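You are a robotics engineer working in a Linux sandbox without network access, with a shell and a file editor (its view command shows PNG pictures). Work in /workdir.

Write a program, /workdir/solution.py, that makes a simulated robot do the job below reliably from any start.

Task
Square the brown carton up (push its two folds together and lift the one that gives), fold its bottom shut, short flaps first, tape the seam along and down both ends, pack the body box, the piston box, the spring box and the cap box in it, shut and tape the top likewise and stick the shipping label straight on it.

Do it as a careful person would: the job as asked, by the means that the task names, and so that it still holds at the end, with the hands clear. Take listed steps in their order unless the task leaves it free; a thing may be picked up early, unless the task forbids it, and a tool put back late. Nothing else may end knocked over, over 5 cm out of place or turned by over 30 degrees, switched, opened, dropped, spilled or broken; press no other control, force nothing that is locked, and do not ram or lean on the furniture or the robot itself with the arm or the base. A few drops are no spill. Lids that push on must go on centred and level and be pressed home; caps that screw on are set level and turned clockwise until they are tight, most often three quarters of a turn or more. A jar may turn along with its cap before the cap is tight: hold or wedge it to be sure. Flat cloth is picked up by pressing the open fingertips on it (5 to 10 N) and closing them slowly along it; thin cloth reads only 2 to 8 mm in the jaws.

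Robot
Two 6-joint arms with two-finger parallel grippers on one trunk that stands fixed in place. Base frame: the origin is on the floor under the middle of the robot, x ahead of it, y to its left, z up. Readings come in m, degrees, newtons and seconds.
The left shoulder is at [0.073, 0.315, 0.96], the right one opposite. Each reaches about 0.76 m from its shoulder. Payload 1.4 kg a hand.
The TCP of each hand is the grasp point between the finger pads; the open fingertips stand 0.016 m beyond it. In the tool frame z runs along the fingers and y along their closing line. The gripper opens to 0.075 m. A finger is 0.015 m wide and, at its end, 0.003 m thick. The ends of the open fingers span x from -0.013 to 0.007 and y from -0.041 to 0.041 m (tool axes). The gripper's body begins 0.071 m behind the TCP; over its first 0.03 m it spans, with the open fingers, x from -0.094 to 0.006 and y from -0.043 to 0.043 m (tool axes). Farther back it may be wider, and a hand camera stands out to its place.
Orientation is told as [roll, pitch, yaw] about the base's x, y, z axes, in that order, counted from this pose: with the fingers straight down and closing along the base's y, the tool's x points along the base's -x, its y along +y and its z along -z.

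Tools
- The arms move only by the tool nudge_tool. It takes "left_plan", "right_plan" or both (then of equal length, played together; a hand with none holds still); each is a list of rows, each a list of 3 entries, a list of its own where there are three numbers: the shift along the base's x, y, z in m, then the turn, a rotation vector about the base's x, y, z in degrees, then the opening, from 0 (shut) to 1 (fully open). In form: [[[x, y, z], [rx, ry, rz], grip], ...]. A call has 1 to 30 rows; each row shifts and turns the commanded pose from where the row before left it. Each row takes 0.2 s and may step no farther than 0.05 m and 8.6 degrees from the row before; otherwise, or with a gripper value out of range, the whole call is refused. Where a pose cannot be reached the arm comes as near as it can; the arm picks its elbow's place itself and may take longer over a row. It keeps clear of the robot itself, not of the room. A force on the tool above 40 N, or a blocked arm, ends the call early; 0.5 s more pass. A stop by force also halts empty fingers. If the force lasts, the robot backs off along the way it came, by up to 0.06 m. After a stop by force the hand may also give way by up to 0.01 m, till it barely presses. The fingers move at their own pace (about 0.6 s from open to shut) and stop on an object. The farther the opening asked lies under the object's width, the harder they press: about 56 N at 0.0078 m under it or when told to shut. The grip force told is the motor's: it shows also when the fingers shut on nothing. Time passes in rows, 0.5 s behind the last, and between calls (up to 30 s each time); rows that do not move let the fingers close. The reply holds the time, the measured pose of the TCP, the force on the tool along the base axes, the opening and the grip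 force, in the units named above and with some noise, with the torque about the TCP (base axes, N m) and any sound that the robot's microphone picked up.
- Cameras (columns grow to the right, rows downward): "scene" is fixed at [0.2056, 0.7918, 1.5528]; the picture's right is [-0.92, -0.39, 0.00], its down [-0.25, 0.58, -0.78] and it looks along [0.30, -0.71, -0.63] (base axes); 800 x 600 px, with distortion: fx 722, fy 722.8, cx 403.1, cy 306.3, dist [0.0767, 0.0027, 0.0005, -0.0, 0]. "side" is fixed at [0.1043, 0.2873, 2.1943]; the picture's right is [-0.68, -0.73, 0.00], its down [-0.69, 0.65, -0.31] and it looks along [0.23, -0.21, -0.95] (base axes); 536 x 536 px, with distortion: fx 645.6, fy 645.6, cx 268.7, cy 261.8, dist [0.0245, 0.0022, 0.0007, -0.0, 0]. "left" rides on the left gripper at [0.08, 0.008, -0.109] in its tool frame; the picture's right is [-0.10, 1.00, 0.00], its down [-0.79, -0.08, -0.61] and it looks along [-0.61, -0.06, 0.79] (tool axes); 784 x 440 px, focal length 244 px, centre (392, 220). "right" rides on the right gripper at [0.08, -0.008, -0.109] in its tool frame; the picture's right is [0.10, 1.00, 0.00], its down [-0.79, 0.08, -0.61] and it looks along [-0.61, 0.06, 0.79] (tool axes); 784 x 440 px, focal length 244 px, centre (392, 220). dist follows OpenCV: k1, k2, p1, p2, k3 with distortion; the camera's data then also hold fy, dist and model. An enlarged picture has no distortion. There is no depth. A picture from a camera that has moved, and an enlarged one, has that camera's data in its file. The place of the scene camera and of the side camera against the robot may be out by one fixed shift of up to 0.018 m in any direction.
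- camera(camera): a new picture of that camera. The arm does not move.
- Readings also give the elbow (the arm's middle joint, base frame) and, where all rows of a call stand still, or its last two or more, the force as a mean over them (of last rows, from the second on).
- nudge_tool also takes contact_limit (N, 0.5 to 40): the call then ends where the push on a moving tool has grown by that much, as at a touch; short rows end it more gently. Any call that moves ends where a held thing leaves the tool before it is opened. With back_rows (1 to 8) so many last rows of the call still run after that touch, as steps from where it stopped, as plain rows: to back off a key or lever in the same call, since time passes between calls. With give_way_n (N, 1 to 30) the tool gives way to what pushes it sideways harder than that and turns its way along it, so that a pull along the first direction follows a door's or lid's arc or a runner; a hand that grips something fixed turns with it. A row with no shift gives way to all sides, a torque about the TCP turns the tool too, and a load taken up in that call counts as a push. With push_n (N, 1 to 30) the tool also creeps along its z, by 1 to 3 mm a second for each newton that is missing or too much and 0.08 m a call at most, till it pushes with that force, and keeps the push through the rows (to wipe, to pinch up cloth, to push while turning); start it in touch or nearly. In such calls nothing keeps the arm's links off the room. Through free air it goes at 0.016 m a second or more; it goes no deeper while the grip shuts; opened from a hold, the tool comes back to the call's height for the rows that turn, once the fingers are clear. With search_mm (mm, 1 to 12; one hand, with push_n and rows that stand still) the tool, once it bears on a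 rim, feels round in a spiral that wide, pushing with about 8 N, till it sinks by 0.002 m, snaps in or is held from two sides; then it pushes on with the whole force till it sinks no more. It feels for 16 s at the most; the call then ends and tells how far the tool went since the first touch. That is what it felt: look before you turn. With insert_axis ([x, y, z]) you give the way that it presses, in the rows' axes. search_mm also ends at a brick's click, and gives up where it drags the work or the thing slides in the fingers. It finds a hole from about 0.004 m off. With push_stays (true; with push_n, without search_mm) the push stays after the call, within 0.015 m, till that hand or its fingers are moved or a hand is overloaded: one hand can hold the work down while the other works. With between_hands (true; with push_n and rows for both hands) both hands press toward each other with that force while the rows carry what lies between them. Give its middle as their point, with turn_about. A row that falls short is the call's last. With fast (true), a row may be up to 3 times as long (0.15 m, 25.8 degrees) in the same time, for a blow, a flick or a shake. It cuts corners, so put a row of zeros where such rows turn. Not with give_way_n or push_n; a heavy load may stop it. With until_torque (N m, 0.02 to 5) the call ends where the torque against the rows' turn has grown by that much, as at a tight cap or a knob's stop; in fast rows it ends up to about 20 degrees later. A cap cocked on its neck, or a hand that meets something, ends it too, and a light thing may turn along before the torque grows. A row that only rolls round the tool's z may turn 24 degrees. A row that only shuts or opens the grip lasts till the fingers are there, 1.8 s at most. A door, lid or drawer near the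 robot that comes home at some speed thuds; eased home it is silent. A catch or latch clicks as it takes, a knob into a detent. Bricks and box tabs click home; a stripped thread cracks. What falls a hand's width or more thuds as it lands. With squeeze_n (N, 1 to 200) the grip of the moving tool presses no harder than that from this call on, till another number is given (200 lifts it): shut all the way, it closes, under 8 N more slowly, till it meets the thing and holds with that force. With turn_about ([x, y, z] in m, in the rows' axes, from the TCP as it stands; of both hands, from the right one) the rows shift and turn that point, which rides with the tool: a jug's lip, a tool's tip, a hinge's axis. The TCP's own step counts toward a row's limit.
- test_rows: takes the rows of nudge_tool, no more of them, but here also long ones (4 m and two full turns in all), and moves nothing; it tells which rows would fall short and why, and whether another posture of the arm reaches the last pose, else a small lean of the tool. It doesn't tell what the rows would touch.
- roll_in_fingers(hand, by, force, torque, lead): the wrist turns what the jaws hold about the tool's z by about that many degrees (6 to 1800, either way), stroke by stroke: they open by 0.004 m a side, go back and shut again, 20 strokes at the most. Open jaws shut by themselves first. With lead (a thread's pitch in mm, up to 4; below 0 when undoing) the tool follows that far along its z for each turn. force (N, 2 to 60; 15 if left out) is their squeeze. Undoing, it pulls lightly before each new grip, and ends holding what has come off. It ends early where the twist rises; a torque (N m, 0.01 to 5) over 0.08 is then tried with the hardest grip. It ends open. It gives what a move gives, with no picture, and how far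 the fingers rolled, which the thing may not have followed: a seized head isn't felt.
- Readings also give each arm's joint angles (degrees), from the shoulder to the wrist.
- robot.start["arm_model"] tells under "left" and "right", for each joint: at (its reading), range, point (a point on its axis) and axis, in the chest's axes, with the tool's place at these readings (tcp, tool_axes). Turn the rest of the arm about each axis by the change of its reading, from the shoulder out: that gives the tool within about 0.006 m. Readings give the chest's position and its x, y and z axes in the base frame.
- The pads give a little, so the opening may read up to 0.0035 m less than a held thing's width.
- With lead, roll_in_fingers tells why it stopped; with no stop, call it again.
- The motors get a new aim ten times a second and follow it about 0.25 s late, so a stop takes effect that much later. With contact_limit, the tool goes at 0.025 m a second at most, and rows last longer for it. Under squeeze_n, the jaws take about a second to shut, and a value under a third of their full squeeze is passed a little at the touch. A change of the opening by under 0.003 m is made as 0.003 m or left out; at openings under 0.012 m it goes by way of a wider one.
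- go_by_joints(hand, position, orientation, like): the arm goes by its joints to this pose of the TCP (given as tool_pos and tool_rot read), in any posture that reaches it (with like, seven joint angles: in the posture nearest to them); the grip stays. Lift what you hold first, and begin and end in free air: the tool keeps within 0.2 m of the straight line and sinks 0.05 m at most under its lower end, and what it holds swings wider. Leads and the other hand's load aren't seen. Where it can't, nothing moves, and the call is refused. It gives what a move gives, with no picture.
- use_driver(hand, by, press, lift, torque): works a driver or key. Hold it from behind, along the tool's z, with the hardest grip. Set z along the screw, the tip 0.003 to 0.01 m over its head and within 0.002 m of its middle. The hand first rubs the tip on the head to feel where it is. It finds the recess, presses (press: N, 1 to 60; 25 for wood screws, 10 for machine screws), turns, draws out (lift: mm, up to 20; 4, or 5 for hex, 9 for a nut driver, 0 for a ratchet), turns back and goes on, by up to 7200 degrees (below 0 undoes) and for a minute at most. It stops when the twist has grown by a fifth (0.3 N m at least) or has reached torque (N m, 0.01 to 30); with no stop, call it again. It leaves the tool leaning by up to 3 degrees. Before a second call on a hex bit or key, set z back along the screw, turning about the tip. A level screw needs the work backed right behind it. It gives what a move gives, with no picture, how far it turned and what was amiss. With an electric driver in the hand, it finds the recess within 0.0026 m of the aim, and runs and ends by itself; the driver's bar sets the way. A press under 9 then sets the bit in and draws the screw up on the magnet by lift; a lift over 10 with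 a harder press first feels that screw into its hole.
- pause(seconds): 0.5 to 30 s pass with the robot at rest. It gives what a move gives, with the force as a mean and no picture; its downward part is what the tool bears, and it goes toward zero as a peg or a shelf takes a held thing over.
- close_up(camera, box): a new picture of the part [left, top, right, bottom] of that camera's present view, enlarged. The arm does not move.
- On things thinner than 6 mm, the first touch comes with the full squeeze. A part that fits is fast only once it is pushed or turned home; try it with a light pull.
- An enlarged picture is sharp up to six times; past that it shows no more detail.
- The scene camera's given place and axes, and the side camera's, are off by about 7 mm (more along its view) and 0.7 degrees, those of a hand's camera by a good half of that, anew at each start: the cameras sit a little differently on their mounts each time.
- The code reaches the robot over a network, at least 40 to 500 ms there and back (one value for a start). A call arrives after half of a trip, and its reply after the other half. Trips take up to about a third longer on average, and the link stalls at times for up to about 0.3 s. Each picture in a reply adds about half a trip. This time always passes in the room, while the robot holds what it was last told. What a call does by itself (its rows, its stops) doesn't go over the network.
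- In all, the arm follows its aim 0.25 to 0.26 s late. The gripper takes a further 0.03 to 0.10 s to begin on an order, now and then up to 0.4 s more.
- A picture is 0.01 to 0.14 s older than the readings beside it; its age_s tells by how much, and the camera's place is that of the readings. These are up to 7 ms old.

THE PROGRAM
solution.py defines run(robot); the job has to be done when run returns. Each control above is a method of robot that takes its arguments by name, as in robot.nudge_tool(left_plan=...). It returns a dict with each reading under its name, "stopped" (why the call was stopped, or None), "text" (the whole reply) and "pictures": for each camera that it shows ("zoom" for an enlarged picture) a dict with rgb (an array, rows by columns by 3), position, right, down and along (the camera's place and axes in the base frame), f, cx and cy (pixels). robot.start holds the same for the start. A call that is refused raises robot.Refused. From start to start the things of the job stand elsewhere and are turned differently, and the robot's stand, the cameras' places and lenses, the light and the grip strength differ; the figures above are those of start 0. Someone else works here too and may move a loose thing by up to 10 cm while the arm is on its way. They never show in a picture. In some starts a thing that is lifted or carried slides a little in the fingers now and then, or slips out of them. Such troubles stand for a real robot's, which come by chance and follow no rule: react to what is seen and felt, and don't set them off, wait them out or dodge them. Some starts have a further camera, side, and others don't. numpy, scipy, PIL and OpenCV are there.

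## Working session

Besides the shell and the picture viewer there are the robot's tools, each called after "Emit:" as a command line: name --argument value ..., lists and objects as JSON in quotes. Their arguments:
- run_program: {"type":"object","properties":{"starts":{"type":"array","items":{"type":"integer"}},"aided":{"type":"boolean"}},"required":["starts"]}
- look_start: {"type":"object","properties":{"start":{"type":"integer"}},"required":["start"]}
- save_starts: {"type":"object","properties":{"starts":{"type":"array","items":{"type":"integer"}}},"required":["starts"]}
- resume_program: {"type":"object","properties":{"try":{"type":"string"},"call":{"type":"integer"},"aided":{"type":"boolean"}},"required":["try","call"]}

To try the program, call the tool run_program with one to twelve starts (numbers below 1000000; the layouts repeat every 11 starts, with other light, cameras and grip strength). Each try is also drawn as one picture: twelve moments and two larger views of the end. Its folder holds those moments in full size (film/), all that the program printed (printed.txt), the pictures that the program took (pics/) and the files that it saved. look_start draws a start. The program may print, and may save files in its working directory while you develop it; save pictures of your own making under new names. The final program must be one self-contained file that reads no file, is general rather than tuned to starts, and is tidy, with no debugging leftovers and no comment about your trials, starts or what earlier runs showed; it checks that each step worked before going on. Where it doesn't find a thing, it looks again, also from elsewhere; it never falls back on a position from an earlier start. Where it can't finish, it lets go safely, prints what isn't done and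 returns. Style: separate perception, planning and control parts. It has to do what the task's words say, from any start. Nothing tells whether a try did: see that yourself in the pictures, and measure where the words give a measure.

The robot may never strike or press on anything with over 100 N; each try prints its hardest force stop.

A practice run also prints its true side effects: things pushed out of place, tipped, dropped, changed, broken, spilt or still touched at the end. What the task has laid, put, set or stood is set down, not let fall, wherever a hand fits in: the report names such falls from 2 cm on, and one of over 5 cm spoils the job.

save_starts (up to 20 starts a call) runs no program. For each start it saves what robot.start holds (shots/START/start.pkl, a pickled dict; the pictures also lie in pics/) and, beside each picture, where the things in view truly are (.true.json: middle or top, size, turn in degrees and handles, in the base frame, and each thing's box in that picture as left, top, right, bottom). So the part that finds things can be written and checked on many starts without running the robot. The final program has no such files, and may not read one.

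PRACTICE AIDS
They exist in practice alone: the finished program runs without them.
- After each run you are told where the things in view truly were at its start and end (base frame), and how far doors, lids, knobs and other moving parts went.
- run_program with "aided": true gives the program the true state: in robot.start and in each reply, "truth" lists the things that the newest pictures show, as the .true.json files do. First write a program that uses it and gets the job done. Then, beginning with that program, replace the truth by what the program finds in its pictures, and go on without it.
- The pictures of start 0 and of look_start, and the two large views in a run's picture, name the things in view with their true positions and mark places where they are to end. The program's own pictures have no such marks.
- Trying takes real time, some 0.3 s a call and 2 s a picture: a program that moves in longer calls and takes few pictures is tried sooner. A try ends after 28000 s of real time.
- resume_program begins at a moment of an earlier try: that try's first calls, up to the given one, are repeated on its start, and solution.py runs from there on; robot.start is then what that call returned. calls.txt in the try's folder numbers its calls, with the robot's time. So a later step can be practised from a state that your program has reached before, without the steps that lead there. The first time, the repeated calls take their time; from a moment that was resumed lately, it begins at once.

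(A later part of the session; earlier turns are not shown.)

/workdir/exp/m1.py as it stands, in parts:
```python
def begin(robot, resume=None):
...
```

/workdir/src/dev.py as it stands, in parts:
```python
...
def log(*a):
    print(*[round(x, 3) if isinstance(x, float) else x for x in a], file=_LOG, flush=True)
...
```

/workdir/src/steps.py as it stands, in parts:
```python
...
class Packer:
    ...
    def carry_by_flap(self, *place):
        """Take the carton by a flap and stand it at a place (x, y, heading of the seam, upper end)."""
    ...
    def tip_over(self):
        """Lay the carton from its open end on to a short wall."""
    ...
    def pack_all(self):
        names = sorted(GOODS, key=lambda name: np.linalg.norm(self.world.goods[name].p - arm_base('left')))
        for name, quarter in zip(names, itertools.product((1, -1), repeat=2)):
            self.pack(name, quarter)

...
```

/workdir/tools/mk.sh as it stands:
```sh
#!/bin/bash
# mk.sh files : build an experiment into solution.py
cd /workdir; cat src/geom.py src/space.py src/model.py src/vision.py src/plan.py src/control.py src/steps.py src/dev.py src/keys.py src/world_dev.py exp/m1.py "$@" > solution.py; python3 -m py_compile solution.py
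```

```bash
cd /workdir; cat src/steps.py
```

```text
# ---------------------------------------------------------------------------
# Control: the steps of the job
# ---------------------------------------------------------------------------

GUN_WEIGHT, CARTON_WEIGHT, GOODS_WEIGHT = 3.3, 1.0, 1.0
SPRING_BACK = 56.0


class Packer:
    def __init__(self, arms, world):
        self.arms, self.world = arms, world
        self.stand = self.taping_grasp = None

    def approach(self, grips, **goals):
        """Travel to free poses near the given ones; each goal is a pose and the way to stand off from it."""
        room = self.world.room()
        self.arms.travel(room, **{hand: standing_off(room, hand, *goal, hand_spheres(grips[hand] * FULL_OPENING)) for hand, goal in goals.items()},
                         grips=grips)

    def withdraw(self, **shifts):
        """Take the hands off the work, each about this way."""
        arms, room = self.arms, self.world.room()
        arms.move(**{hand: standing_off(room, hand, arms.goal[hand][0], shift, arms.shape(hand)) for hand, shift in shifts.items()}, step=0.02)

    # The tape gun

    def take_gun(self, grasp):
        arms, world = self.arms, self.world
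        hand = world.gun * grasp
        arms.travel(world.room(), right=hand.shifted(0.075 * Z), grips={'right': GUN_GRIP})
        arms.move(right=hand, step=0.02)
        arms.settle('right', within=0.003)
        arms.set_grip(right=0)
        if not 0.014 < arms.width('right') < 0.03:
            raise Failed('the tape gun is not in the hand')
        self.gun_in_hand = arms.pose('right').inv() * world.gun
        arms.held['right'] = placed(self.gun_in_hand, GUN_SPHERES)
        arms.load['right'] = self.gun_in_hand.p, GUN_WEIGHT
        world.gun = None
        arms.move(right=[arms.pose('right').shifted(0.02 * Z), hand.shifted(0.085 * Z)], step=0.015)

    def put_gun(self, pose):
        arms, world = self.arms, self.world
        hand = pose * self.gun_in_hand.inv()
        arms.travel(world.room(), right=hand.shifted(0.085 * Z))
        arms.move(right=hand.shifted(0.012 * Z), step=0.02)
        arms.settle('right', within=0.004)
        arms.load['right'] = self.gun_in_hand.p, 0.0
        arms.move(right=hand, step=0.005)
        arms.load['right'] = arms.held['right'] = None
        world.gun = pose
        arms.set_grip(right=GUN_GRIP)
        arms.move(right=hand.shifted(0.075 * Z))

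    def turn_gun_round(self):
        """Leave the gun at its stand, where the hand can take it the way round that taping needs."""
        world = self.world
        self.stand, self.taping_grasp = plan_gun_stand(world)
        place, grasp = plan_gun_turn(world, self.taping_grasp)
        self.arms.travel(world.room(), left=REST['left'], grips={'left': 0})
        self.take_gun(grasp)
        self.put_gun(place)
        world.see_gun(self.arms)
        self.take_gun(self.taping_grasp)
        self.put_gun(self.stand)
        world.see_gun(self.arms)

    # Squaring the carton up

    def drag_blank(self, goal):
        arms, world = self.arms, self.world
        plan = Dragging.plan(world, goal)
        arms.travel(world.room(), **{hand: plan.hand(hand, 0, 0.05) for hand in SIDE}, grips={'left': 0, 'right': 0})
        arms.move(**{hand: [plan.hand(hand, 0, 0.005), (plan.hand(hand, 0), -5 * Z)] for hand in SIDE}, step=0.015)
        shares = np.linspace(0, 1, 9)
        ways = {hand: [plan.hand(hand, share) for share in shares] for hand in SIDE}
        arms.move(**{hand: [(b, -5 * Z + 2.2 * (b.p - a.p) / (a.gap(b)[0] + 1e-4)) for a, b in zip(way, way[1:])]
                     for hand, way in ways.items()}, step=0.012)
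        here = {hand: arms.pose(hand) for hand in SIDE}
        arms.move(**{hand: [(pose, -3 * Z), pose.shifted(0.05 * Z)] for hand, pose in here.items()})
        world.carton = goal

    def place_blank(self):
        world = self.world
        world.see_carton(self.arms)
        goal = plan_blank(world)
        for _ in range(4):
            distance, angle = (world.carton * Pose(BLANK_MIDDLE)).gap(goal * Pose(BLANK_MIDDLE))
            log('   blank off', distance, angle)  #DEV
            if distance < 0.009 and angle < 4:
                return
            self.drag_blank(goal)
            world.see_carton(self.arms)

    def lift_fold(self, plan, openings):
        """Lead the right-hand fold along its arc: pushed toward the other fold at first, then round."""
        def force(opening):
            radial = rot(Y, -opening) @ X
            return plan.carton.R @ (min(3.0, 0.5 + opening / 14) * cross(radial, Y) - np.interp(opening, (0, 40, 100), (6, 2, 0)) * radial)

        self.arms.point['right'] = OUTER_TIP
        self.arms.move(right=[(plan.fold(opening), force(opening)) for opening in openings], step=0.01)
        self.arms.point['right'] = FINGERTIP

    def square_up(self):
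        arms, world = self.arms, self.world
        plan = Squaring.plan(world)
        beside = vec(0.014, 0, 0)
        arms.travel(world.room(), plan.pin(-0.025, 0.06), plan.fold(2, beside + 0.07 * Z), grips={'left': 0, 'right': 1})
        arms.move(plan.pin(-0.025, 0.012), plan.fold(2, beside + 0.014 * Z), step=0.015)
        arms.settle('left', 'right', within=0.003)
        arms.move((plan.pin(-0.025, -0.003), -2.5 * Z), (plan.fold(2, beside), -1.5 * Z), step=0.005)
        table = arms.tip('left')[2] - TABLE_Z
        log('   table', table, (arms.pose('right') * OUTER_TIP)[2] - TABLE_Z)  #DEV
        arms.move([plan.pin(-0.025, table + 0.02), plan.pin(-0.012, table + 0.02), plan.pin(-0.012, table + 0.0075)], step=0.006)
        arms.settle('left')
        arms.move(plan.pin(0.011, table + 0.0075), step=0.005)
        arms.push(left=plan.carton.R @ Y - 3 * Z)
        log('   ledge', arms.tip('left')[2] - TABLE_Z - table)  #DEV
        arms.push(left=plan.carton.R @ Y - 15 * Z)
        world.see_carton(arms)
        plan.carton = world.carton
        arms.move(right=(plan.fold(2), plan.carton.R @ vec(-6, 0, -1.5)), step=0.005)
        self.lift_fold(plan, np.linspace(2, 30, 6)[1:])
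        world.see_carton(arms)
        if world.opening < 15:
            raise Failed('the carton did not open')
        start, last = 30, 138
        for _ in range(3):
            self.lift_fold(plan, np.linspace(start, last, 10)[1:])
            world.see_carton(arms)
            arms.move(right=[plan.fold(opening) for opening in np.linspace(last, 90, 5)[1:]] + [plan.fold(85, (0.025, 0, 0.01))], step=0.02)
            world.see_carton(arms)
            if world.opening > 87:
                break
            start = world.opening - 10
        arms.push(left=-1 * Z)
        arms.move(arms.pose('left').shifted(0.03 * Z).backed(0.04), plan.fold(85, (0.04, 0, 0.05)))
        world.see_carton(arms)

    # Turning the carton over

    def carry_by_flap(self, *place):
        """Take the carton by a flap and stand it at a place (x, y, heading of the seam, upper end)."""
        arms, world = self.arms, self.world
        plan, _ = FlapCarrying.plan(world, *place)
        hand = plan.hand_name
        arms.travel(world.room(), **{OTHER[hand]: REST[OTHER[hand]], hand: plan.hand(0, 0, 0.055)}, grips={hand: FLAP_GRIP})
        arms.move(**{hand: plan.hand(0, 0)}, step=0.015)
        arms.settle(hand, within=0.002)
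        arms.set_grip(**{hand: 0})
        log('   flap grip', arms.width(hand))  #DEV
        arms.load[hand] = plan.grasp.inv().p, CARTON_WEIGHT
        arms.move(**{hand: [plan.hand(share) for share in np.linspace(0, 1, 13)]}, step=0.02)
        world.see_carton(arms)  #DEV
        arms.settle(hand, within=0.003)
        arms.load[hand] = None
        arms.move(**{hand: plan.hand(1, -0.001)}, step=0.008)
        world.see_carton(arms)  #DEV
        arms.set_grip(**{hand: FLAP_GRIP})
        arms.move(**{hand: plan.hand(1, 0, 0.05)}, step=0.02)
        world.carton = plan.goal
        world.see_carton(arms)

    def tip_over(self):
        """Lay the carton from its open end on to a short wall."""
        arms, world = self.arms, self.world
        plan, _ = Tipping.plan(world)

        def pinch(stages, squeeze=10.0, **pace):
            hands = [plan.hands(*stage) for stage in stages]
            arms.move([(left, -squeeze * across) for left, _, across in hands], [(right, squeeze * across) for _, right, across in hands], **pace)

        left, right, across = plan.hands(0, 0)
        self.approach({'left': 0, 'right': 1}, left=(left, 0.015 * Z + 0.025 * across), right=(right, 0.015 * Z - 0.025 * across))
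        pinch([(0, 0, 0.008)], 0, step=0.015)
        arms.settle('left', 'right', within=0.002)
        pinch([(0, 0)], 1.5, step=0.004)
        pinch([(0, 0)])
        arms.load = {hand: (FINGERTIP, CARTON_WEIGHT / 2) for hand in SIDE}
        pinch([(0, plan.CLEAR)], step=0.008)
        world.see_carton(arms)  #DEV
        for first in (0, 0.5):
            pinch([(share,) for share in np.linspace(first, first + 0.5, 16)[1:]], step=0.01, hold=0)
            world.see_carton(arms)  #DEV
            c = plan.body(first + 0.5) * plan.axle.inv(); log('      want', c.p, c.R[:, 0], c.R[:, 1])  #DEV
        arms.load = {hand: None for hand in SIDE}
        pinch([(1, -0.004)], step=0.006)
        pinch([(1, -0.002, 0), (1, 0, 0.012)], 0, step=0.008)
        world.carton, across = plan.body(1, 0) * plan.axle.inv(), plan.hands(1)[2]
        self.withdraw(left=0.015 * Z + 0.02 * across, right=0.015 * Z - 0.02 * across)
        world.see_carton(arms)

    # Folding

    def reach_flaps(self, plan, **radii):
        arms = self.arms
        starts = {hand: plan.hand(hand, 0, 0.008, radii.get(hand))[0] for hand in SIDE}
        self.approach({hand: opening / FULL_OPENING for hand, opening in plan.OPENINGS.items()}, **{hand: (pose, 0.02 * plan.rim.R @ plan.way(hand)) for hand, pose in starts.items()})
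        arms.move(**starts, step=0.012)
        arms.settle('left', 'right', within=0.003)

    def bend(self, plan, hands, steady=None):
        """Fold the flaps of these hands, always aiming a little beyond where they have got to.
        `steady` holds the pose and the force of the other hand if that stays; it takes up the push."""
        arms = self.arms
        fold, shift, strength, axis = -8, np.zeros(3), 0.9, plan.rim.R @ plan.AXIS
        for _ in range(16):
            goal = min(fold + 12, plan.last)
            keys = {hand: (pose.shifted(shift), strength * force) for hand in hands for pose, force in [plan.hand(hand, goal)]}
            if steady:
                keys[OTHER[hands[0]]] = steady[0], steady[1] - axis * (axis @ keys[hands[0]][1])
            if not arms.move(**keys, hold=0):
                break
            if steady:
                shift = axis * (axis @ (arms.tip(OTHER[hands[0]]) - steady[0] * FINGERTIP))
            fold = np.mean([plan.fold_at(hand, arms.tip(hand) - shift) for hand in hands])
            strength = np.clip(strength + 0.018 * (goal - fold), 0.5, 1.8)
            log('        goal', goal, 'fold', fold, 'shift', round(1000 * (shift @ axis)), 'strength', strength)  #DEV
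            self.world.see_carton(arms)  #DEV
            if fold > plan.last - 5:
                return
        raise Failed('a flap does not fold')

    def fold_short_flaps(self):
        arms, world = self.arms, self.world
        last = 143 if rim_of(world.carton)[1] < 0 else 133
        plan, _ = ShortFolding.plan(world, last)
        self.reach_flaps(plan)
        self.bend(plan, list(SIDE))
        arms.wait(8)
        arms.move(*([plan.hand(hand, fold)[0] for fold in np.linspace(last, 65, 5)[1:]] for hand in SIDE), step=0.02)
        world.flaps.update({upper_flap(world.carton, way): last - SPRING_BACK for way in (X, -X)})
        self.withdraw(left=0.02 * Z, right=0.02 * Z)
        world.see_carton(arms)

    def fold_long_flaps(self):
        arms, world = self.arms, self.world
        plan, _ = LongFolding.plan(world, 90)
        self.reach_flaps(plan, left=plan.BRACE)
        self.bend(plan, ['right'], (plan.hand('left', 8, 0, plan.BRACE)[0], NO_FORCE))
        inward = -plan.rim.R @ plan.way('right')
        arms.push(left=NO_FORCE, right=-8 * Z)
        hook = arms.pose('right')
        hook = hook.shifted((FULL_OPENING - plan.HOOK) / 2 * np.sign(hook.R[:, 1] @ inward) * hook.R[:, 1])
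        arms.move((arms.pose('left'), -4 * inward), (hook, 4 * inward - 8 * Z), {'right': plan.HOOK / FULL_OPENING}, step=0.005)
        world.see_carton(arms)  #DEV
        arms.move(arms.pose('left').shifted(0.006 * inward), (arms.pose('right'), -9 * Z), step=0.012)
        world.see_carton(arms)
        plan.rim = rim_of(world.carton)[0]
        arms.move(plan.hand('left', 0, 0.006)[0], step=0.012)
        self.bend(plan, ['left'], (arms.pose('right'), -9 * Z))
        arms.push(left=-9 * Z, right=-9 * Z)
        world.see_carton(arms)
        plan.rim = rim_of(world.carton)[0]
        arms.wait(12)
        arms.move(left=[plan.hand('left', fold, 0.004)[0] for fold in (70, 50, 30)], step=0.015)
        world.flaps.update({upper_flap(world.carton, plan.way(hand)): fold for hand, fold in (('left', 45), ('right', 90))})
        world.see_carton(arms)
        self.withdraw(left=plan.rim.R @ (0.02 * plan.way('left') + 0.015 * Z))
        arms.travel(world.room(), left=plan.seam_hand(40, 0.012)[0].shifted(0.015 * Z), grips={'left': SEAM_OPENING / FULL_OPENING})
        extra = {}
        for fold in np.linspace(40, 90, 6):
            pose, push = plan.seam_hand(fold)
            arms.steer({'left': (pose, 6.0 * push * max(0, fold - 52) / 38)}, extra, 4.0)
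        world.see_carton(arms)  #DEV
        self.seam_hold = plan.seam_hand(90)[0]
        arms.move(left=(self.seam_hold, -15 * Z))
        world.flaps.update({upper_flap(world.carton, way): 90 for way in (Y, -Y)})
        arms.push(right=NO_FORCE)
        arms.move(right=arms.pose('right').shifted(0.008 * Z - 0.012 * inward))
        self.withdraw(right=0.035 * Z - 0.02 * inward)
        world.see_carton(arms)

    # Packing

    def take_goods(self, name, grasp):
        arms, world = self.arms, self.world
        hand = world.goods[name] * grasp
        arms.travel(world.room(), left=hand.shifted(0.05 * Z), grips={'left': GOODS_WIDE / FULL_OPENING})
        arms.move(left=hand, step=0.015)
        arms.settle('left', within=0.002)
        arms.move(grips={'left': 0}, hold=5, squeeze_n=25)
        if not 0.04 < arms.width('left') < 0.054 and not DRY:
            raise Failed('the %s is not in the hand' % name)
        del world.goods[name]
        arms.held['left'], arms.load['left'] = placed(grasp.inv(), GOODS_SPHERES), (grasp.inv().p, GOODS_WEIGHT)
        arms.move(left=hand.shifted(0.055 * Z), step=0.015)

    def leave_goods(self, hand, sink, opening):
        """From this pose, lower the held box on to what is under it and let go."""
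        arms = self.arms
        arms.settle('left', within=0.002)
        arms.held['left'] = arms.load['left'] = None
        arms.move(left=hand.shifted(-sink * Z), step=0.005)
        arms.move(grips={'left': opening / FULL_OPENING}, hold=2, squeeze_n=200)

    def pack(self, name, quarter):
        arms, world = self.arms, self.world
        plan, _ = Packing.plan(world, name, quarter)
        facing, mark = plan_goods_grasp(world, name, plan.hold)
        if mark < 0.2:
            place, grasp = plan_goods_turn(world, name, plan.hold)
            self.take_goods(name, grasp)
            arms.move(left=[(place * grasp).shifted(lift * Z) for lift in (0.055, 0.008)], step=0.02)
            self.leave_goods(arms.goal['left'][0], 0.009, GOODS_WIDE)
            arms.move(left=(place * grasp).shifted(0.05 * Z))
            world.goods[name] = place
            world.see_goods(arms)
            facing, mark = plan_goods_grasp(world, name, plan.hold)
        self.take_goods(name, goods_grasp(facing, *plan.hold))
        way = [plan.box(share) * plan.grasp for share in np.linspace(0, 1, 7)]
        arms.travel(world.room(), left=way[0].shifted(0.01 * Z))
        arms.move(left=way[:2], step=0.015)
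        arms.settle('left', within=0.002)
        arms.move(left=way[2:], step=0.012)
        zoom(arms, 'side', world.carton * BODY_MIDDLE + 0.07 * Z, 0.17, 'z%03d' % _N[0])  #DEV
        self.leave_goods(way[-1], plan.HOVER + 0.002, GOODS_NARROW)
        world.goods[name] = plan.rest
        arms.move(left=way[:0:-1], step=0.02)
        log('      want', plan.rest.p)  #DEV
        world.see_goods(arms)
        world.see_carton(arms)

    def pack_all(self):
        names = sorted(GOODS, key=lambda name: np.linalg.norm(self.world.goods[name].p - arm_base('left')))
        for name, quarter in zip(names, itertools.product((1, -1), repeat=2)):
            self.pack(name, quarter)

    # Taping

    def roll(self, plan, *stations, step=0.006, **keys):
        """Lead the roller through stations (place, height, force in the rim's axes). Gives its miss at the last one."""
        way = [(plan.hand(place, height), plan.rim.R @ force) for place, height, force in stations]
        if not self.arms.move(right=way, step=step, **keys):
            raise Failed('the tape gun was stopped')
        place = plan.rim.inv() * self.arms.tip('right')
        miss = place - plan.shift - (stations[-1][0], 0, stations[-1][1])
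        plan.shift[1] = np.clip(plan.shift[1] - 0.6 * place[1], -0.01, 0.01)
        log('        roller', 1000 * place, 'shift', 1000 * plan.shift)  #DEV
        if np.linalg.norm(miss) > 0.02 and not DRY:
            raise Failed('the roller has left its way')
        return miss

    def tape_far_end(self, plan):
        """Roll the tape up the far end and on to the top. The roller takes the corner lightly, or it would jump."""
        arms, wall, top, foot = self.arms, -plan.END, plan.TOP, -plan.DROP
        arms.travel(self.world.room(), right=plan.hand(wall - 0.025, foot + 0.03))
        arms.move(right=plan.hand(wall - 0.012, foot), step=0.015)
        arms.settle('right', within=0.002)
        hold, force = arms.goal['left']
        self.roll(plan, (wall, foot, 2 * X))
        arms.heard('rip')
        for press in (4.5, 6.0):
            plan.shift[0] += self.roll(plan, (wall, foot, press * X), (wall, -0.015, press * X), left=(hold, force - 2 * plan.rim.R[:, 0]))[0]
            if arms.heard('rip') or DRY:
                break
            self.roll(plan, (wall, foot, X))
        else:
            raise Failed('the tape does not take')
        self.roll(plan, (wall, -0.015, 1.5 * X), left=(hold, force))
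        self.roll(plan, (wall - 0.002, -0.003, NO_FORCE), (wall, top + 0.003, NO_FORCE), (wall + 0.01, top + 0.008, NO_FORCE), (wall + 0.022, top + 0.006, NO_FORCE))
        arms.settle('right', within=0.002)
        if self.roll(plan, (wall + 0.024, top, -2.5 * Z))[0] < -0.008:
            raise Failed('the roller is not on the top')
        plan.shift[2] += self.roll(plan, (wall + 0.027, top, -5 * Z), (-0.05, top, -6.5 * Z))[2]

    def tape_near_end(self, plan):
        """Take the roller round the near corner, roll the tape down that end and tip the blade into it."""
        arms, wall, top, foot = self.arms, plan.END, plan.TOP, -plan.DROP
        hold, force = arms.goal['left']
        plan.shift[2] += self.roll(plan, (wall - 0.024, top, -Z))[2]
        self.roll(plan, (wall - 0.01, top + 0.004, -0.5 * Z), (wall + 0.004, top, NO_FORCE), (wall + 0.009, -0.004, NO_FORCE), (wall + 0.009, -0.022, NO_FORCE))
        arms.settle('right', within=0.002)
        plan.shift[0] += self.roll(plan, (wall, -0.022, -2 * X))[0]
        self.roll(plan, (wall, -0.023, -4.5 * X), (wall, -0.04, -4.5 * X), left=(hold, force + 2 * plan.rim.R[:, 0]))
        self.roll(plan, (wall, foot, -4.5 * X))
        self.watch()  #DEV
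        arms.heard('snap')
        for tilt in (46, 40, 34, 28):
            arms.move(right=(plan.hand(wall + 0.0004 * (46 - tilt), foot, tilt), -4.5 * plan.rim.R[:, 0]), turn=3)
            log('        tilt', tilt, 1000 * (plan.rim.inv() * arms.tip('right')))  #DEV
            if arms.heard('snap') or DRY:
                break
        else:
            raise Failed('the tape is not cut')
        arms.push(left=force, right=NO_FORCE)
        arms.move(right=[plan.hand(wall + 0.03, foot, tilt), plan.hand(wall + 0.035, top + 0.025, tilt)], step=0.015)

    def tape_seam(self):
        arms, world = self.arms, self.world
        self.take_gun(self.taping_grasp)
        plan, _ = Taping.plan(world, self.gun_in_hand.inv(), self.seam_hold)
        arms.point['right'] = self.gun_in_hand * ROLLER
        self.tape_far_end(plan)
        arms.push(left=-2 * Z)
        lifted = arms.pose('left').shifted(0.03 * Z)
        arms.move(left=[lifted, plan.steady.shifted(0.03 * Z), plan.steady.shifted(0.004 * Z), (plan.steady, -14 * Z)], grips={'left': 0}, step=0.02)
        for place, press in ((0.0, 6.5), (0.05, 6.0), (plan.END - 0.024, 5.0)):
            self.roll(plan, (place, plan.TOP, -press * Z))
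        self.tape_near_end(plan)
        arms.point['right'] = FINGERTIP
        arms.push(left=-1 * Z)
        arms.move(left=arms.pose('left').shifted(0.05 * Z))
        self.put_gun(self.stand)
        self.watch()  #DEV

    def watch(self, name=None):  #DEV
        arms = self.arms; self.world.see_carton(arms); t = T['red tape gun']; g = arms.pose('right') * self.gun_in_hand  #DEV
        log('      gun true-FK', np.subtract(t['centre'], g.p), 'roller in rim', rim_of(self.world.carton)[0].inv() * (g * ROLLER), [k for k in T if 'tape' in k])  #DEV
        zoom(arms, 'scene', self.world.carton * BODY_MIDDLE + 0.07 * Z, 0.17, 'z%03d' % _N[0])  #DEV
```

```bash
cd /workdir; cat > exp/a8.py <<'E'
def run(robot):
    P, arms, world, cp = begin(robot, ('039_start5', 'taped'))
    try:
        P.tip_over(); cp('over')
        P.carry_by_flap(0.44, 0.06, 76, 1); cp('placed')
        P.pack_all(); cp('packed')
    except (Failed, AssertionError) as e:
        log('!! FAILED', e)
E
tools/mk.sh exp/a8.py; time python3 tools/dry.py 5 | tail -20; sed -n 1,330p src/plan.py
```

```text
   !! arms 318 -0.006
   !! arms 319 -0.008
   !! arms 320 -0.003
   !! arms 321 -0.003
   !! arms 322 -0.003
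   !! arms 323 -0.025
   !! arms 325 -0.007
   !! arms 326 -0.007
   !! arms 327 -0.007
   !! arms 328 -0.006
   !! arms 329 -0.005
   !! arms 330 -0.024
start 5 calls 187 t 271


# ---------------------------------------------------------------------------
# Planning: where the hands go for each step
# ---------------------------------------------------------------------------

NATURAL = [(-15, 80), (-55, 55), (-110, 110)]


def natural(hand, point, lean, swing, roll):
    """Tool axes at a place: leaning out along the arm, swung to its left, and rolled."""
    return rot(Z, heading(point - arm_base(hand))) @ rot(Y, -lean) @ rot(X, swing) @ TOOL_DOWN @ rot(Z, roll)


REST = {hand: Pose((0.3, 0.36 * side, 1.03), aim(-15 * side, 30)) for hand, side in SIDE.items()}


def touching(point, axes, tip=FINGERTIP):
    """The tool's pose with these axes that brings a point of the tool to a place."""
    return Pose(point - axes @ tip, axes)


def pressing(point, axes, way, opening=0.0):
    """The tool's pose with these axes whose fingertips touch a face at this point, going this way into it."""
    local = way @ axes
    corner = vec(0.0005 + 0.0065 * math.tanh(8 * local[0]), 0.003 * math.tanh(8 * local[1]), 0)
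    return touching(point - abs(local[1]) * opening / 2 * way, axes, FINGERTIP + corner)


def outline(boxes, spacing=0.03):
    """Small spheres along the long edges of flat blocks, to test them for room."""
    points = []
    for box in boxes:
        a, b = (np.linspace(-half, half, int(2 * half / spacing) + 2) for half in box.half[:2])
        points += [box.frame * vec(x, y, 0) for x in a for y in b if x in a[[0, -1]] or y in b[[0, -1]]]
    return np.column_stack([points, np.full(len(points), CARD / 2)])


def placed(pose, spheres):
    return np.column_stack([pose * spheres[:, :3], spheres[:, 3]])


BLANK_MIDDLE = vec(WIDTH / 2, 0, 0.004)
BLANK_RIM = outline([Box(Pose(BLANK_MIDDLE), ((LENGTH + WIDTH) / 2, DEPTH / 2 + FLAP, 0))], 0.025)
OUTER_TIP = FINGERTIP - (0, FULL_OPENING / 2, 0)


def flat_pose(x, y, yaw):
    """The pose of a flat blank with its middle here."""
    return Pose((x, y, TABLE_Z + CARD / 2), rot(Z, yaw)) * Pose(-BLANK_MIDDLE * (1, 1, 0))


class Squaring:
    """The left hand pins the bottom layer by the ledge of its flap; the right pushes the far fold in and lifts it."""

    BOUNDS = [(-0.02, 0.025), (20, 32), (-12, 12), (-0.032, 0.032), (-10, 40), (-10, 45), (0, 42), (-30, 25)]
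    LEDGE = -DEPTH / 2 - FLAP

    def __init__(self, carton, ledge, lean, twist, along, first_lean, last_lean, roll, turn):
        self.carton, self.ledge, self.along = carton, ledge, along
        self.pin_axes = rot(X, lean) @ aim(0, twist)
        self.lift = first_lean, last_lean, roll, turn

    def pin(self, inward, height):
        """The left hand, so far inside the ledge's edge and so high over the table."""
        return self.carton * touching(vec(self.ledge, self.LEDGE + inward, height - CARD / 2), self.pin_axes)

    def fold(self, opening, shift=(0, 0, 0)):
        """The right hand at the fold when the carton stands this far open."""
        first_lean, last_lean, roll, turn = self.lift
        share, angle = min(opening, 90) / 90, math.radians(opening)
        axes = rot(Y, 14 + roll * min(opening, 110) / 90) @ rot(X, first_lean + share * (last_lean - first_lean)) @ aim(90 + share * turn)
        corner = vec(LENGTH / 2 + WIDTH * math.cos(angle), self.along, CARD / 2 + WIDTH * math.sin(angle))
        below = 0.009 + 0.012 * min(1, opening / 40)
        beside = 0.002 + 0.004 * math.sin(angle) + below * max(0.0, -math.cos(angle)) / math.sin(max(angle, 1))
        return self.carton * touching(corner + (beside, 0, -below) + np.array(shift), axes, OUTER_TIP)

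    def ease(self, clutter, room):
        shapes = {'right': OPEN_HAND}
        marks = [ease(room, self.pin(0.004, 0.004), self.fold(opening), shapes) for opening in (45, 90, 146)]
        return blend(marks + [ease(room, self.pin(-0.02, 0.004), self.fold(2, (0.014, 0, 0)), shapes, clutter)])

    @classmethod
    def plan(cls, world):
        clutter, room = Room(world.clutter()), Room([TABLE] + world.clutter())
        values, mark = best(lambda *values: cls(world.carton, *values).ease(clutter, room), cls.BOUNDS, enough=0.4)
        log('   plan square', values, mark)  #DEV
        return cls(world.carton, *values)


def gun_spheres():
    handle = [(*(HANDLE + (x, 0, 0)), 0.018) for x in (-0.05, -0.025, 0, 0.025, 0.05)]
    roll = [(*(ROLL + 0.028 * level(angle)), GUN_HEIGHT) for angle in range(0, 360, 45)]
    nose = [(*(ROLLER + share * (ROLL - ROLLER) + (0, 0, z)), 0.015) for share in (0, 0.2, 0.4) for z in (-0.014, 0.014)]
    return np.array(handle + roll + nose)


GUN_SPHERES = gun_spheres()
GUN_GRIP = 0.7


def gun_grasp(facing, lean, along):
    """The tool in the gun's axes, across the handle. `facing` is 1 with the camera toward the nose, -1 toward the butt."""
    fingers = rot(Y, -lean) @ -Z
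    return Pose((along, HANDLE[1], 0.002), axes_zx(fingers, facing * X))


def lying_gun(x, y, yaw, height=0.0):
    return Pose((x, y, TABLE_Z + GUN_HEIGHT + height), rot(Z, yaw))


GUN_GRASPS = {-1: [(10, 45), (-0.085, -0.062)], 1: [(-3, 6), (-0.072, -0.056)]}


def gun_ease(world, gun, grasp):
    """How well the right hand can take or leave the gun here, from above."""
    clutter = Room(world.clutter(gun=False) + (world.carton_boxes() if world.opening > 10 else []))
    shapes = {'right': hand_spheres(GUN_GRIP * FULL_OPENING)}
    hand = gun * grasp
    marks = [ease(clutter, right=hand, shapes=shapes, fingers=clutter), ease(clutter, right=hand.shifted(0.06 * Z), shapes=shapes)]
    if gun is not world.gun_home:
        marks += [(clutter.gap(placed(gun, GUN_SPHERES)) - 0.004) / 0.015, (gun.p[0] - world.edge - 0.045) / 0.03]
    return blend(marks)


def plan_gun_stand(world):
    """Where the gun waits with its nose toward the robot, out of the way, and how the hand holds it for taping."""
    home = world.gun_home.p

    def score(x, y, yaw, *grasp):
        gun = lying_gun(x, y, yaw)
        intrusion = max((gun * (HANDLE - (0.06, 0, 0)))[1] + 0.011, (gun * ROLL)[1] + 0.04) - home[1]
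        return blend([gun_ease(world, gun, gun_grasp(1, *grasp)), 1.0]) - 10 * intrusion - 3 * (x - world.edge)

    values, mark = best(score, [(world.edge + 0.05, world.edge + 0.15), (home[1] - 0.05, home[1] + 0.03), (155, 190)] + GUN_GRASPS[1])
    log('   plan stand', values, mark, gun_ease(world, lying_gun(*values[:3]), gun_grasp(1, *values[3:])), values[:2] - (world.edge, home[1]))  #DEV
    return lying_gun(*values[:3]), gun_grasp(1, *values[3:])


def plan_gun_turn(world, taping_grasp):
    """A place on the bench where the hand can hold the gun either way round, and the grasp that reaches its home."""
    height = 0.012 if world.opening < 10 else 0.0

    def score(x, y, yaw, *values):
        gun, grasp = lying_gun(x, y, yaw, height), gun_grasp(-1, *values)
        marks = [gun_ease(world, gun, grasp), gun_ease(world, gun, taping_grasp), gun_ease(world, world.gun_home, grasp)]
        if height:
            inside = (LENGTH + WIDTH) / 2 - 0.03, DEPTH / 2 + FLAP - 0.03
            marks += list((inside - np.abs(world.carton.inv() * (gun * ROLL) - BLANK_MIDDLE)[:2]) / 0.03)
        return blend(marks)

    place = [(world.edge + 0.05, world.edge + 0.3), (world.gun_home.p[1] - 0.03, world.tray.p[1] - 0.15)]
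    values, mark = max((best(score, place + [yaws] + GUN_GRASPS[-1], 20, 1) for yaws in ((60, 150), (-110, -15))), key=lambda option: option[1])
    log('   plan turn', values, mark)  #DEV
    return lying_gun(*values[:3], height), gun_grasp(-1, *values[3:])


OVERBENT = outline([box for name, box in carton_boxes(Pose(), 148, {}).items() if 'left' in name])


def plan_blank(world):
    """Where the flat blank has to lie for both hands to get at it, and to have room for opening it."""
    clutter, room = Room(world.clutter()), Room([TABLE] + world.clutter())
    now = world.carton * BLANK_MIDDLE

    def score(x, y, yaw, *hands):
        carton = flat_pose(x, y, yaw)
        squaring = Squaring(carton, *hands)
        marks = [(clutter.gap(placed(carton, BLANK_RIM)) - 0.004) / 0.012, clutter.gap(placed(carton, OVERBENT)) / 0.012,
                 (squaring.pin(-0.03, 0).p[0] - world.edge - 0.015) / 0.02]
        moved = math.hypot(x - now[0], y - now[1]) + 0.003 * abs(wrap(yaw - heading(world.carton.R[:, 0])))
        return blend(marks + [squaring.ease(clutter, room), 1.2]) - moved

    middle = (world.tray.p + world.gun_home.p) / 2
    bounds = [(world.edge + 0.14, world.edge + 0.3), (middle[1] - 0.06, middle[1] + 0.04), (-110, -55)] + Squaring.BOUNDS
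    values, mark = best(score, bounds, enough=0.6)
    log('   plan blank', values, mark)  #DEV
    return flat_pose(*values[:3])


class Dragging:
    """Both hands press on the flat blank with their fingertips and slide it over the table."""

    BOUNDS = [(-180, 180), (-0.1, 0.1), (-0.06, 0.06)] + 2 * NATURAL
    TOP = 0.010

    def __init__(self, start, goal, bearing, x, y, *turns):
        self.start, self.goal = (pose * Pose(BLANK_MIDDLE) for pose in (start, goal))
        self.spot = level(bearing) * (0.15, 0.10, 0)
        self.bulge, self.turns = vec(x, y, 0), {'left': turns[:3], 'right': turns[3:]}

    def middle(self, share):
        return self.start.toward(self.goal, share).shifted(math.sin(math.pi * share) * self.bulge)

    def hand(self, hand, share, off=0.0):
        point = self.middle(share) * (SIDE[hand] * self.spot)
        point[2] = TABLE_Z + self.TOP + off
        return pressing(point, natural(hand, point, *self.turns[hand]), -Z)

    @classmethod
    def plan(cls, world, goal):
        clutter, room = Room(world.clutter()), Room([TABLE] + world.clutter())
        shares = np.linspace(0, 1, 3 + int(world.carton.gap(goal)[1] / 20))
        rim = BLANK_RIM - (*BLANK_MIDDLE, 0)

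        def score(*values):
            plan = cls(world.carton, goal, *values)
            hands = [[plan.hand(hand, share) for hand in SIDE] for share in shares]
            marks = [ease(room, *pair, fingers=clutter) for pair in hands] + [(pose.p[0] - world.edge - 0.01) / 0.02 for pair in hands for pose in pair]
            marks += [clutter.gap(placed(plan.middle(share), rim)) / 0.01 for share in np.linspace(0, 1, 2 * len(shares))[1:-1]]
            lean = sum(math.hypot(*turns[:2]) for turns in plan.turns.values())
            return blend(marks + [1.0]) + 4 * np.linalg.norm(plan.spot) - 3 * np.abs(plan.bulge).sum() - 0.004 * lean

        values, mark = best(score, cls.BOUNDS, enough=0.6)
        log('   plan drag', values.round(2), mark)  #DEV
        return cls(world.carton, goal, *values)


BODY_MIDDLE = vec(0, 0, (CARD + WIDTH) / 2)


def standing_pose(x, y, seam, end):
    """The pose of the square carton with this end (bottom -1, top 1) up, its left wall toward the heading `seam`."""
    axes = axes_zx(cross(-level(seam), end * Z), -level(seam))
    return Pose((x, y, TABLE_Z + DEPTH / 2 + (CARD if end > 0 else FLAP)), axes) * Pose(-BODY_MIDDLE)


def rim_of(carton):
    """Axes in the middle of the standing carton's upper rim, x along the seam toward the left wall, z up; and which end is up."""
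    end = 1 if carton.R[2, 1] > 0 else -1
    return Pose(carton * (BODY_MIDDLE + end * DEPTH / 2 * Y), axes_zx(end * carton.R[:, 1], -carton.R[:, 0])), end


def flap_face(rim, outward, fold, radius, along):
    """A point on the outside of the upper flap that lies this way from the rim's middle, and the way into the flap there."""
    short = abs(outward[0]) > 0.5
    hinge = outward * (LENGTH if short else WIDTH) / 2 - SHORT_INSET * short * Z + along * (Y if short else X)
    angle = math.radians(fold)
    normal = math.cos(angle) * outward + math.sin(angle) * Z
    return rim * (hinge + radius * (math.cos(angle) * Z - math.sin(angle) * outward) + CARD * normal), -rim.R @ normal


def upper_flap(carton, outward):
    """The name of the upper flap that lies this way from the rim's middle."""
    rim, end = rim_of(carton)
    way = carton.R.T @ rim.R @ outward
    return ('right' if way[0] > 0.5 else 'left' if way[0] < -0.5 else 'back' if way[2] > 0 else 'front'), end


def rooms_with(world, states):
    """The room with the carton in it, for each of these changes to the upper flaps."""
    base = Room([TABLE] + world.clutter())
    return [base.plus(carton_boxes(world.carton, 90, {**world.flaps, **{upper_flap(world.carton, way): fold for way, fold in state}}).values())
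            for state in states]


def body_box(world):
    """The block round the square carton with its flaps, in axes at the middle of its body."""
    low, high = (DEPTH / 2 + (CARD if world.flaps.get(('front', end), 0) > 70 else FLAP) for end in (-1, 1))
    return Box(Pose((0, (high - low) / 2, 0)), (LENGTH / 2 + CARD, (high + low) / 2, WIDTH / 2 + CARD))


class Turning:
    """The way of the carton through the air from one pose to another."""

    BOUNDS = [(-0.1, 0.1), (-0.14, 0.12), (0.0, 0.13), (-40, 40)]
    CLEAR = 0.03

    def __init__(self, start, goal, x, y, z, swerve):
        self.ends = [pose * BODY_MIDDLE for pose in (start, goal)]
        up = start.R @ goal.R[2]
        self.axes, self.tip = start.R, unit(cross(up, Z) + 1e-9) * math.degrees(math.acos(min(1.0, up[2])))
        self.yaw = heading((goal.R @ (from_rotvec(self.tip) @ start.R).T)[:, 0])
        self.bulge, self.swerve = vec(x, y, z), swerve

    def body(self, share, lift=CLEAR):
        arch, tipped = math.sin(math.pi * share), share * share * (3 - 2 * share)
        place = self.ends[0] + share * (self.ends[1] - self.ends[0]) + arch * self.bulge + lift * Z
        return Pose(place, rot(Z, share * self.yaw + arch * self.swerve) @ from_rotvec(tipped * self.tip) @ self.axes)

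    def marks(self, room, box):
        """How well the carton keeps clear of the room on its way, and how direct that is."""
        corners = np.column_stack([np.vstack([box.corners(), (box.corners() + box.corners()[::-1] * (1, -1, -1)) / 2]), np.zeros(16)])
        marks = [(room.gap(placed(self.body(share), corners)) - 0.012) / 0.015 for share in (0.17, 0.33, 0.5, 0.67, 0.83)]
        return marks + [1.2], np.abs(self.bulge).sum() + 0.002 * abs(self.swerve)


FLAP_GRIP = 0.55


class FlapCarrying(Turning):
    """One hand holds the carton by one of the flaps that are to end up on top."""

    GRASP = [(-0.04, 0.04), (-60, 60), (0.018, 0.034)]
    SHAPE = hand_spheres(FLAP_GRIP * FULL_OPENING)

    def __init__(self, world, goal, hand, flap, facing, along, slant, depth, *way):
        super().__init__(world.carton, goal, *(way or (0, 0, 0, 0)))
        self.hand_name, self.goal, end = hand, goal, rim_of(goal)[1]
        edge = Pose(-BODY_MIDDLE) * flap.frame * Pose((along, end * (FLAP / 2 - depth), 0))
        self.grasp = edge * touching(np.zeros(3), axes_zy(rot(Z, slant) @ (-end * Y), facing * Z))

    def hand(self, share, lift=Turning.CLEAR, off=0.0):
        return (self.body(share, lift) * self.grasp).backed(off)

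    @classmethod
    def plan(cls, world, x, y, seam, end):
        room, box = Room([TABLE] + world.clutter()), body_box(world)
        boxes = carton_boxes(Pose(), world.opening, world.flaps)
        walls = [wall for wall in wall_frames(90) if abs(world.flaps.get((wall, end), 0)) < 25]
        card = {wall: Room([part.moved(Pose(-BODY_MIDDLE)) for name, part in boxes.items() if name != (wall, end)]) for wall in walls}

        def way(half_turn, hand, wall, *values):
            return cls(world, standing_pose(x, y, seam + half_turn, end), hand, boxes[wall, end], *values)

        def score(half_turn, hand, wall, facing, *values):
            plan = way(half_turn, hand, wall, facing, *values)
            stages, marks, detour = [(0, 0, 0.055), (0, 0), (1,), (1, 0, 0.05)], [1.2], 0.0
            if len(values) > 3:
                stages, (marks, detour) = stages + [(0.25,), (0.5,), (0.75,)], plan.marks(room, box)
            marks += [(card[wall].gap(placed(plan.grasp.backed(off), cls.SHAPE)) - 0.005) / 0.012 for off in (0, 0.025)]
            marks += [ease(room, **{hand: plan.hand(*stage)}, shapes={hand: cls.SHAPE}, fingers=room) for stage in stages]
            return blend(marks) - detour - 0.002 * abs(plan.yaw) - 2 * abs(values[0]) - 0.002 * abs(values[1]) + 25 * (min(values[2], 0.028) - 0.028)

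        kinds = list(itertools.product((0, 180), SIDE, walls, (1, -1)))
        rough = {kind: max(score(*kind, 0, slant, 0.022) for slant in (-45, -22, 0, 22, 45)) for kind in kinds}
        options = [(kind, *best(lambda *values: score(*kind, *values), cls.GRASP + cls.BOUNDS, 24, 1))
                   for kind in sorted(kinds, key=rough.get)[-2:]]
        kind, values, mark = max(options, key=lambda option: option[2])
        log('   plan flap carry', values.round(3), [(o[0], round(float(o[2]), 2)) for o in options])  #DEV
real	0m37.305s
user	0m37.412s
sys	0m0.054s
```

```bash
cd /workdir; python3 tools/dry.py 5 | awk '{print}' | cut -c1-170 | head -90; sed -n 330,480p src/plan.py; cat tools/dry.py
```

```text
   !! arms 318 -0.006
   !! arms 319 -0.008
   !! arms 320 -0.003
   !! arms 321 -0.003
   !! arms 322 -0.003
   !! arms 323 -0.025
   !! arms 325 -0.007
   !! arms 326 -0.007
   !! arms 327 -0.007
   !! arms 328 -0.006
   !! arms 329 -0.005
   !! arms 330 -0.024
start 5 calls 187 t 271
        log('   plan flap carry', values.round(3), [(o[0], round(float(o[2]), 2)) for o in options])  #DEV
        return way(*kind, *values), mark


class Tipping:
    """The carton is pinched between the hands by its long walls and turned on to its far end, open toward the robot.
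    The right hand's fingers are spread, the left hand's are shut, and both turn with the carton."""

    CLEAR, REACH = 0.015, WIDTH / 2 + CARD
    SHAPES = {'right': OPEN_HAND}
    BOUNDS = [(-60, 60)] + 2 * [(-35, 35)] + 2 * NATURAL + 2 * [(-0.07, 0.09), (-0.06, 0.08), (-25, 25)]

    def __init__(self, world, roll, *values):
        self.leans, self.turns, self.moves = values[:2], np.reshape(values[2:8], (2, 3)), np.reshape(values[8:], (2, 3))
        self.axle = Pose(BODY_MIDDLE + 0.012 * Y, axes_zy(Z * np.sign(world.carton.R[1, 2]), Y))
        self.start, self.roll = world.carton * self.axle, roll + 90
        self.box = body_box(world).moved(self.axle.inv() * Pose(BODY_MIDDLE))

    def body(self, share, lift=CLEAR):
        """The axes of the pinch, z toward the left hand, when the carton's lowest corner is so far over the table."""
        x, y, yaw = share * self.moves[0] + math.sin(math.pi * share) * self.moves[1]
        axes = rot(Z, yaw) @ self.start.R @ rot(Z, 90 * share)
        return Pose((self.start.p[0] + x, self.start.p[1] + y, TABLE_Z - (self.box.corners() @ axes[2]).min() + lift), axes)

    def hands(self, share, lift=CLEAR, off=0.0):
        """Both hands, so far off the walls, and the way from the right one to the left."""
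        body, reach = self.body(share, lift), self.REACH + off
        pivot, across = body * (reach * Z), body.R[:, 2]
        axes = natural('left', pivot, *((1 - share) * self.turns[0] + share * self.turns[1]))
        grip = rot(Z, self.roll) @ rot(Y, np.interp(share, (0, 1), self.leans))
        return pressing(pivot, axes, -across), body * pressing(-reach * Z, grip, Z), across

    @classmethod
    def plan(cls, world):
        clutter, room = Room(world.clutter()), Room([TABLE] + world.clutter())

        def score(*values):
            plan, marks, left = cls(world, *values), [1.0], []
            corners = np.column_stack([plan.box.corners(), np.zeros(8)])
            for share in np.linspace(0, 1, 5):
                stage = (share, cls.CLEAR) if 0 < share < 1 else (share, 0, 0.008)
                body, hands = plan.body(*stage[:2]), plan.hands(*stage)[:2]
                left.append(body.R.T @ hands[0].R)
                marks += [ease(room.plus([plan.box.moved(body)]), *hands, cls.SHAPES, clutter),
                          (clutter.gap(placed(body, corners)) - 0.012) / 0.015]
            rubbing = sum(abs(rotvec(b @ a.T)[2]) for a, b in zip(left, left[1:]))
            marks.append((plan.body(1).p[0] - world.edge - 0.15) / 0.03)
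            return blend(marks) - 0.02 * rubbing - np.abs(plan.moves[1, :2]).sum() + plan.moves[0, 0] - 0.004 * abs(values[1] - values[2])

        values, mark = best(score, cls.BOUNDS, 30, 2, 0.2)
        log('   plan tip', values.round(2), mark)  #DEV
        return cls(world, *values), mark


def work_place(world):
    """Where the middle of the standing carton is to be."""
    return min(max(0.46, world.edge + 0.13), world.edge + 0.245), min(max(0.02, world.gun.p[1] + 0.2), world.tray.p[1] - 0.24)


GOODS_WIDE, GOODS_NARROW = 0.068, 0.055
GOODS_SPHERES = np.array([(x, y, 0, GOODS_HALF[2]) for x in (-0.007, 0.007) for y in (-0.027, 0, 0.027)])


def goods_grasp(facing, along, lean):
    """The tool in a box's axes, across it: so far toward its camera's side and leaning so that the camera rises."""
    return Pose(R=rot(Z, 90 * facing)) * Pose((along, 0, GOODS_HALF[2] + 0.003), axes_zx(rot(Y, -lean) @ -Z, X))


def goods_ease(room, box, grasp):
    """How well the left hand can take or leave a box here."""
    shapes = {'left': hand_spheres(GOODS_WIDE)}
    return blend([ease(room, (box * grasp).shifted(lift * Z), shapes=shapes) for lift in (0, 0.05)]
                 + [room.gap(placed(box * grasp, shapes['left'])) / 0.008])


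def room_without(world, name):
    return Room([TABLE] + world.fixtures() + world.carton_boxes() + [Box(pose, GOODS_HALF) for other, pose in world.goods.items() if other != name])


class Packing:
    """The left hand sets a box down in one quarter of the carton. The hand is nearly as long as the carton,
    so it holds the box by one end and goes in leaning, with its camera toward that quarter's end."""

    SHAPE, HOVER = hand_spheres(GOODS_NARROW), 0.01
    BOUNDS = [(-0.03, -0.005), (8, 25), (0.05, 0.055), (0.031, 0.038), (-14, 14), (-6, 6), (-6, 6), (-0.04, 0.04), (-0.04, 0.04)] + 3 * [(-20, 20)]

    def __init__(self, world, quarter, along, lean, x, y, roll, pitch, yaw, *entry):
        self.hold, rim = (along, lean), rim_of(world.carton)[0]
        self.grasp, turn = goods_grasp(1, along, lean), rot(Z, yaw - 90 * quarter[0])
        axes = turn @ rot(Y, roll) @ rot(X, pitch)
        self.end = rim * Pose((quarter[0] * x, quarter[1] * y, CARD - DEPTH + self.HOVER + np.abs(axes[2]) @ GOODS_HALF), axes)
        self.rest = rim * Pose((quarter[0] * x, quarter[1] * y, CARD - DEPTH + GOODS_HALF[2]), turn)
        self.above = nudged(self.end, np.array((*entry[:2], DEPTH + FLAP + 0.004, *entry[2:])))
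        self.cost = 0.01 * math.hypot(roll, pitch) + 0.003 * np.linalg.norm(entry[2:])

    def box(self, share):
        """The box on its way from over the carton (0) to its floor (1)."""
        pose = self.above.toward(self.end, min(1.0, 1.5 * share))
        return Pose((*pose.p[:2], np.interp(share, (0, 1), (self.above.p[2], self.end.p[2]))), pose.R)

    @classmethod
    def plan(cls, world, name, quarter):
        sides = Room([Box(pose, GOODS_HALF) for other, pose in world.goods.items() if other != name]
                     + [Box(box.frame * Pose(-0.05 * Z), box.half + 0.05 * Z)
                        for key, box in carton_boxes(world.carton, 90, world.flaps).items() if key[1] != -1])

        def score(*values):
            plan, marks = cls(world, quarter, *values), [1.0]
            for share in (0, 0.25, 0.45, 0.65, 0.85, 1):
                q, margin = inverse('left', plan.box(share) * plan.grasp)
                marks += [(margin - 4) / 12, sides.gap(arm_spheres('left', q, cls.SHAPE)[7:]) / 0.01, sides.gap(placed(plan.box(share), GOODS_SPHERES)) / 0.01]
            return blend(marks) - plan.cost

        values, mark = best(score, cls.BOUNDS, 24, 2, 0.1)
        log('   plan pack', name, quarter, values.round(3), mark)  #DEV
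        return cls(world, quarter, *values), mark


def plan_goods_grasp(world, name, hold):
    """The way round in which a box is best taken with this hold, and how well that goes."""
    room = room_without(world, name)
    return max(((facing, goods_ease(room, world.goods[name], goods_grasp(facing, *hold))) for facing in (1, -1)), key=lambda option: option[1])


def plan_goods_turn(world, name, hold):
    """A place on the tray where a box can be taken with this hold, and the grasp that brings it there."""
    room, box = room_without(world, name), world.goods[name]
    others = Room([Box(pose, GOODS_HALF) for other, pose in world.goods.items() if other != name])

    def place(x, y, turn):
        return Pose((*(world.tray * vec(x, y, 0))[:2], box.p[2]), rot(Z, turn) @ box.R)

    def score(facing, x, y, turn, along, lean):
        goal, grasp = place(x, y, turn), goods_grasp(facing, along, lean)
        corners = Box(goal, GOODS_HALF).corners()
        marks = [goods_ease(room, pose, grasp) for pose in (box, goal)] + [max(goods_ease(room, goal, goods_grasp(way, *hold)) for way in (1, -1))]
        marks += [(others.gap(placed(goal, GOODS_SPHERES)) - 0.008) / 0.01, *((TRAY_HALF - np.abs(world.tray.inv() * corners).max(axis=0))[:2] / 0.008)]
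        return blend(marks + [1.0]) - 3 * abs(along)

    facing = plan_goods_grasp(world, name, (0, -15))[0]
    values, mark = best(lambda *values: score(facing, *values), [(-0.06, 0.06), (-0.09, 0.09), (-95, 95), (-0.02, 0.025), (-35, 5)], 16, 2, 0.3)
    log('   plan goods turn', name, values.round(3), mark)  #DEV
    return place(*values[:3]), goods_grasp(facing, *values[3:])


SEAM_OPENING = 0.028
SEAM_HAND = hand_spheres(SEAM_OPENING)


class Folding:
    """Each hand pushes one of two opposite flaps in, so that the pushes cancel."""
"""dry.py start : run solution.py against a kinematic stand-in (static truth, start pictures)"""
import sys, os, pickle, json, glob, runpy
sys.path.insert(0,'/workdir/src')
from geom import *
n=int(sys.argv[1]); st=pickle.load(open(f'/workdir/shots/{n}/start.pkl','rb'))
truth={}
for f in glob.glob(f'/workdir/shots/{n}/pics/*.true.json'):
    for t in json.load(open(f))['things']: truth[t['name']]=t
class R:
    class Refused(Exception): pass
    def __init__(s):
        s.start=dict(st,truth=list(truth.values())); s.P={h:Pose(st[h+'_tool_pos'],from_rpy(st[h+'_tool_rot'])) for h in SIDE}; s.t=0; s.w={h:0.075 for h in SIDE}; s.n=0
    def reply(s,pics={}):
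        r=dict(s.start,stopped=None,text='clock',clock=s.t,pictures=pics); s.n+=1
        for h in SIDE: r[h+'_tool_pos']=s.P[h].p; r[h+'_tool_rot']=to_rpy(s.P[h].R); r[h+'_width']=s.w[h]
        return r
    def nudge_tool(s,**kw):
        for h in SIDE:
            rows=kw.get(h+'_plan') or []
            assert len(rows)<=30
            for p,w,g in rows:
                assert np.linalg.norm(p)<=0.05 and np.linalg.norm(w)<=8.6 and 0<=g<=1,(p,w,g)
                s.P[h]=Pose(s.P[h].p+p,from_rotvec(w)@s.P[h].R); s.w[h]=max(0.075*g,0.02 if h=="right" and s.P[h].p[2]<0.8 and s.w[h]<0.06 and s.w[h]>0.015 else 0)
        s.t+=0.5+0.2*max(len(kw.get(h+'_plan') or []) for h in SIDE)
        return s.reply()
    def go_by_joints(s,hand,position,orientation,**kw):
        s.P[hand]=Pose(position,from_rpy(orientation)); s.t+=3; return s.reply()
    def camera(s,camera): return s.reply({camera:st['pictures'][camera]})
    def close_up(s,camera,box): return s.reply({'zoom':st['pictures'][camera]})
    def pause(s,seconds): s.t+=seconds; return s.reply()
os.makedirs('/workdir/tmp/dry',exist_ok=True); os.chdir('/workdir/tmp/dry')
r=R(); runpy.run_path('/workdir/solution.py')['run'](r)
print('start',n,'calls',r.n,'t',round(r.t)); os.system('grep -h "!!" log.txt | cut -c1-110 | head -12')
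```

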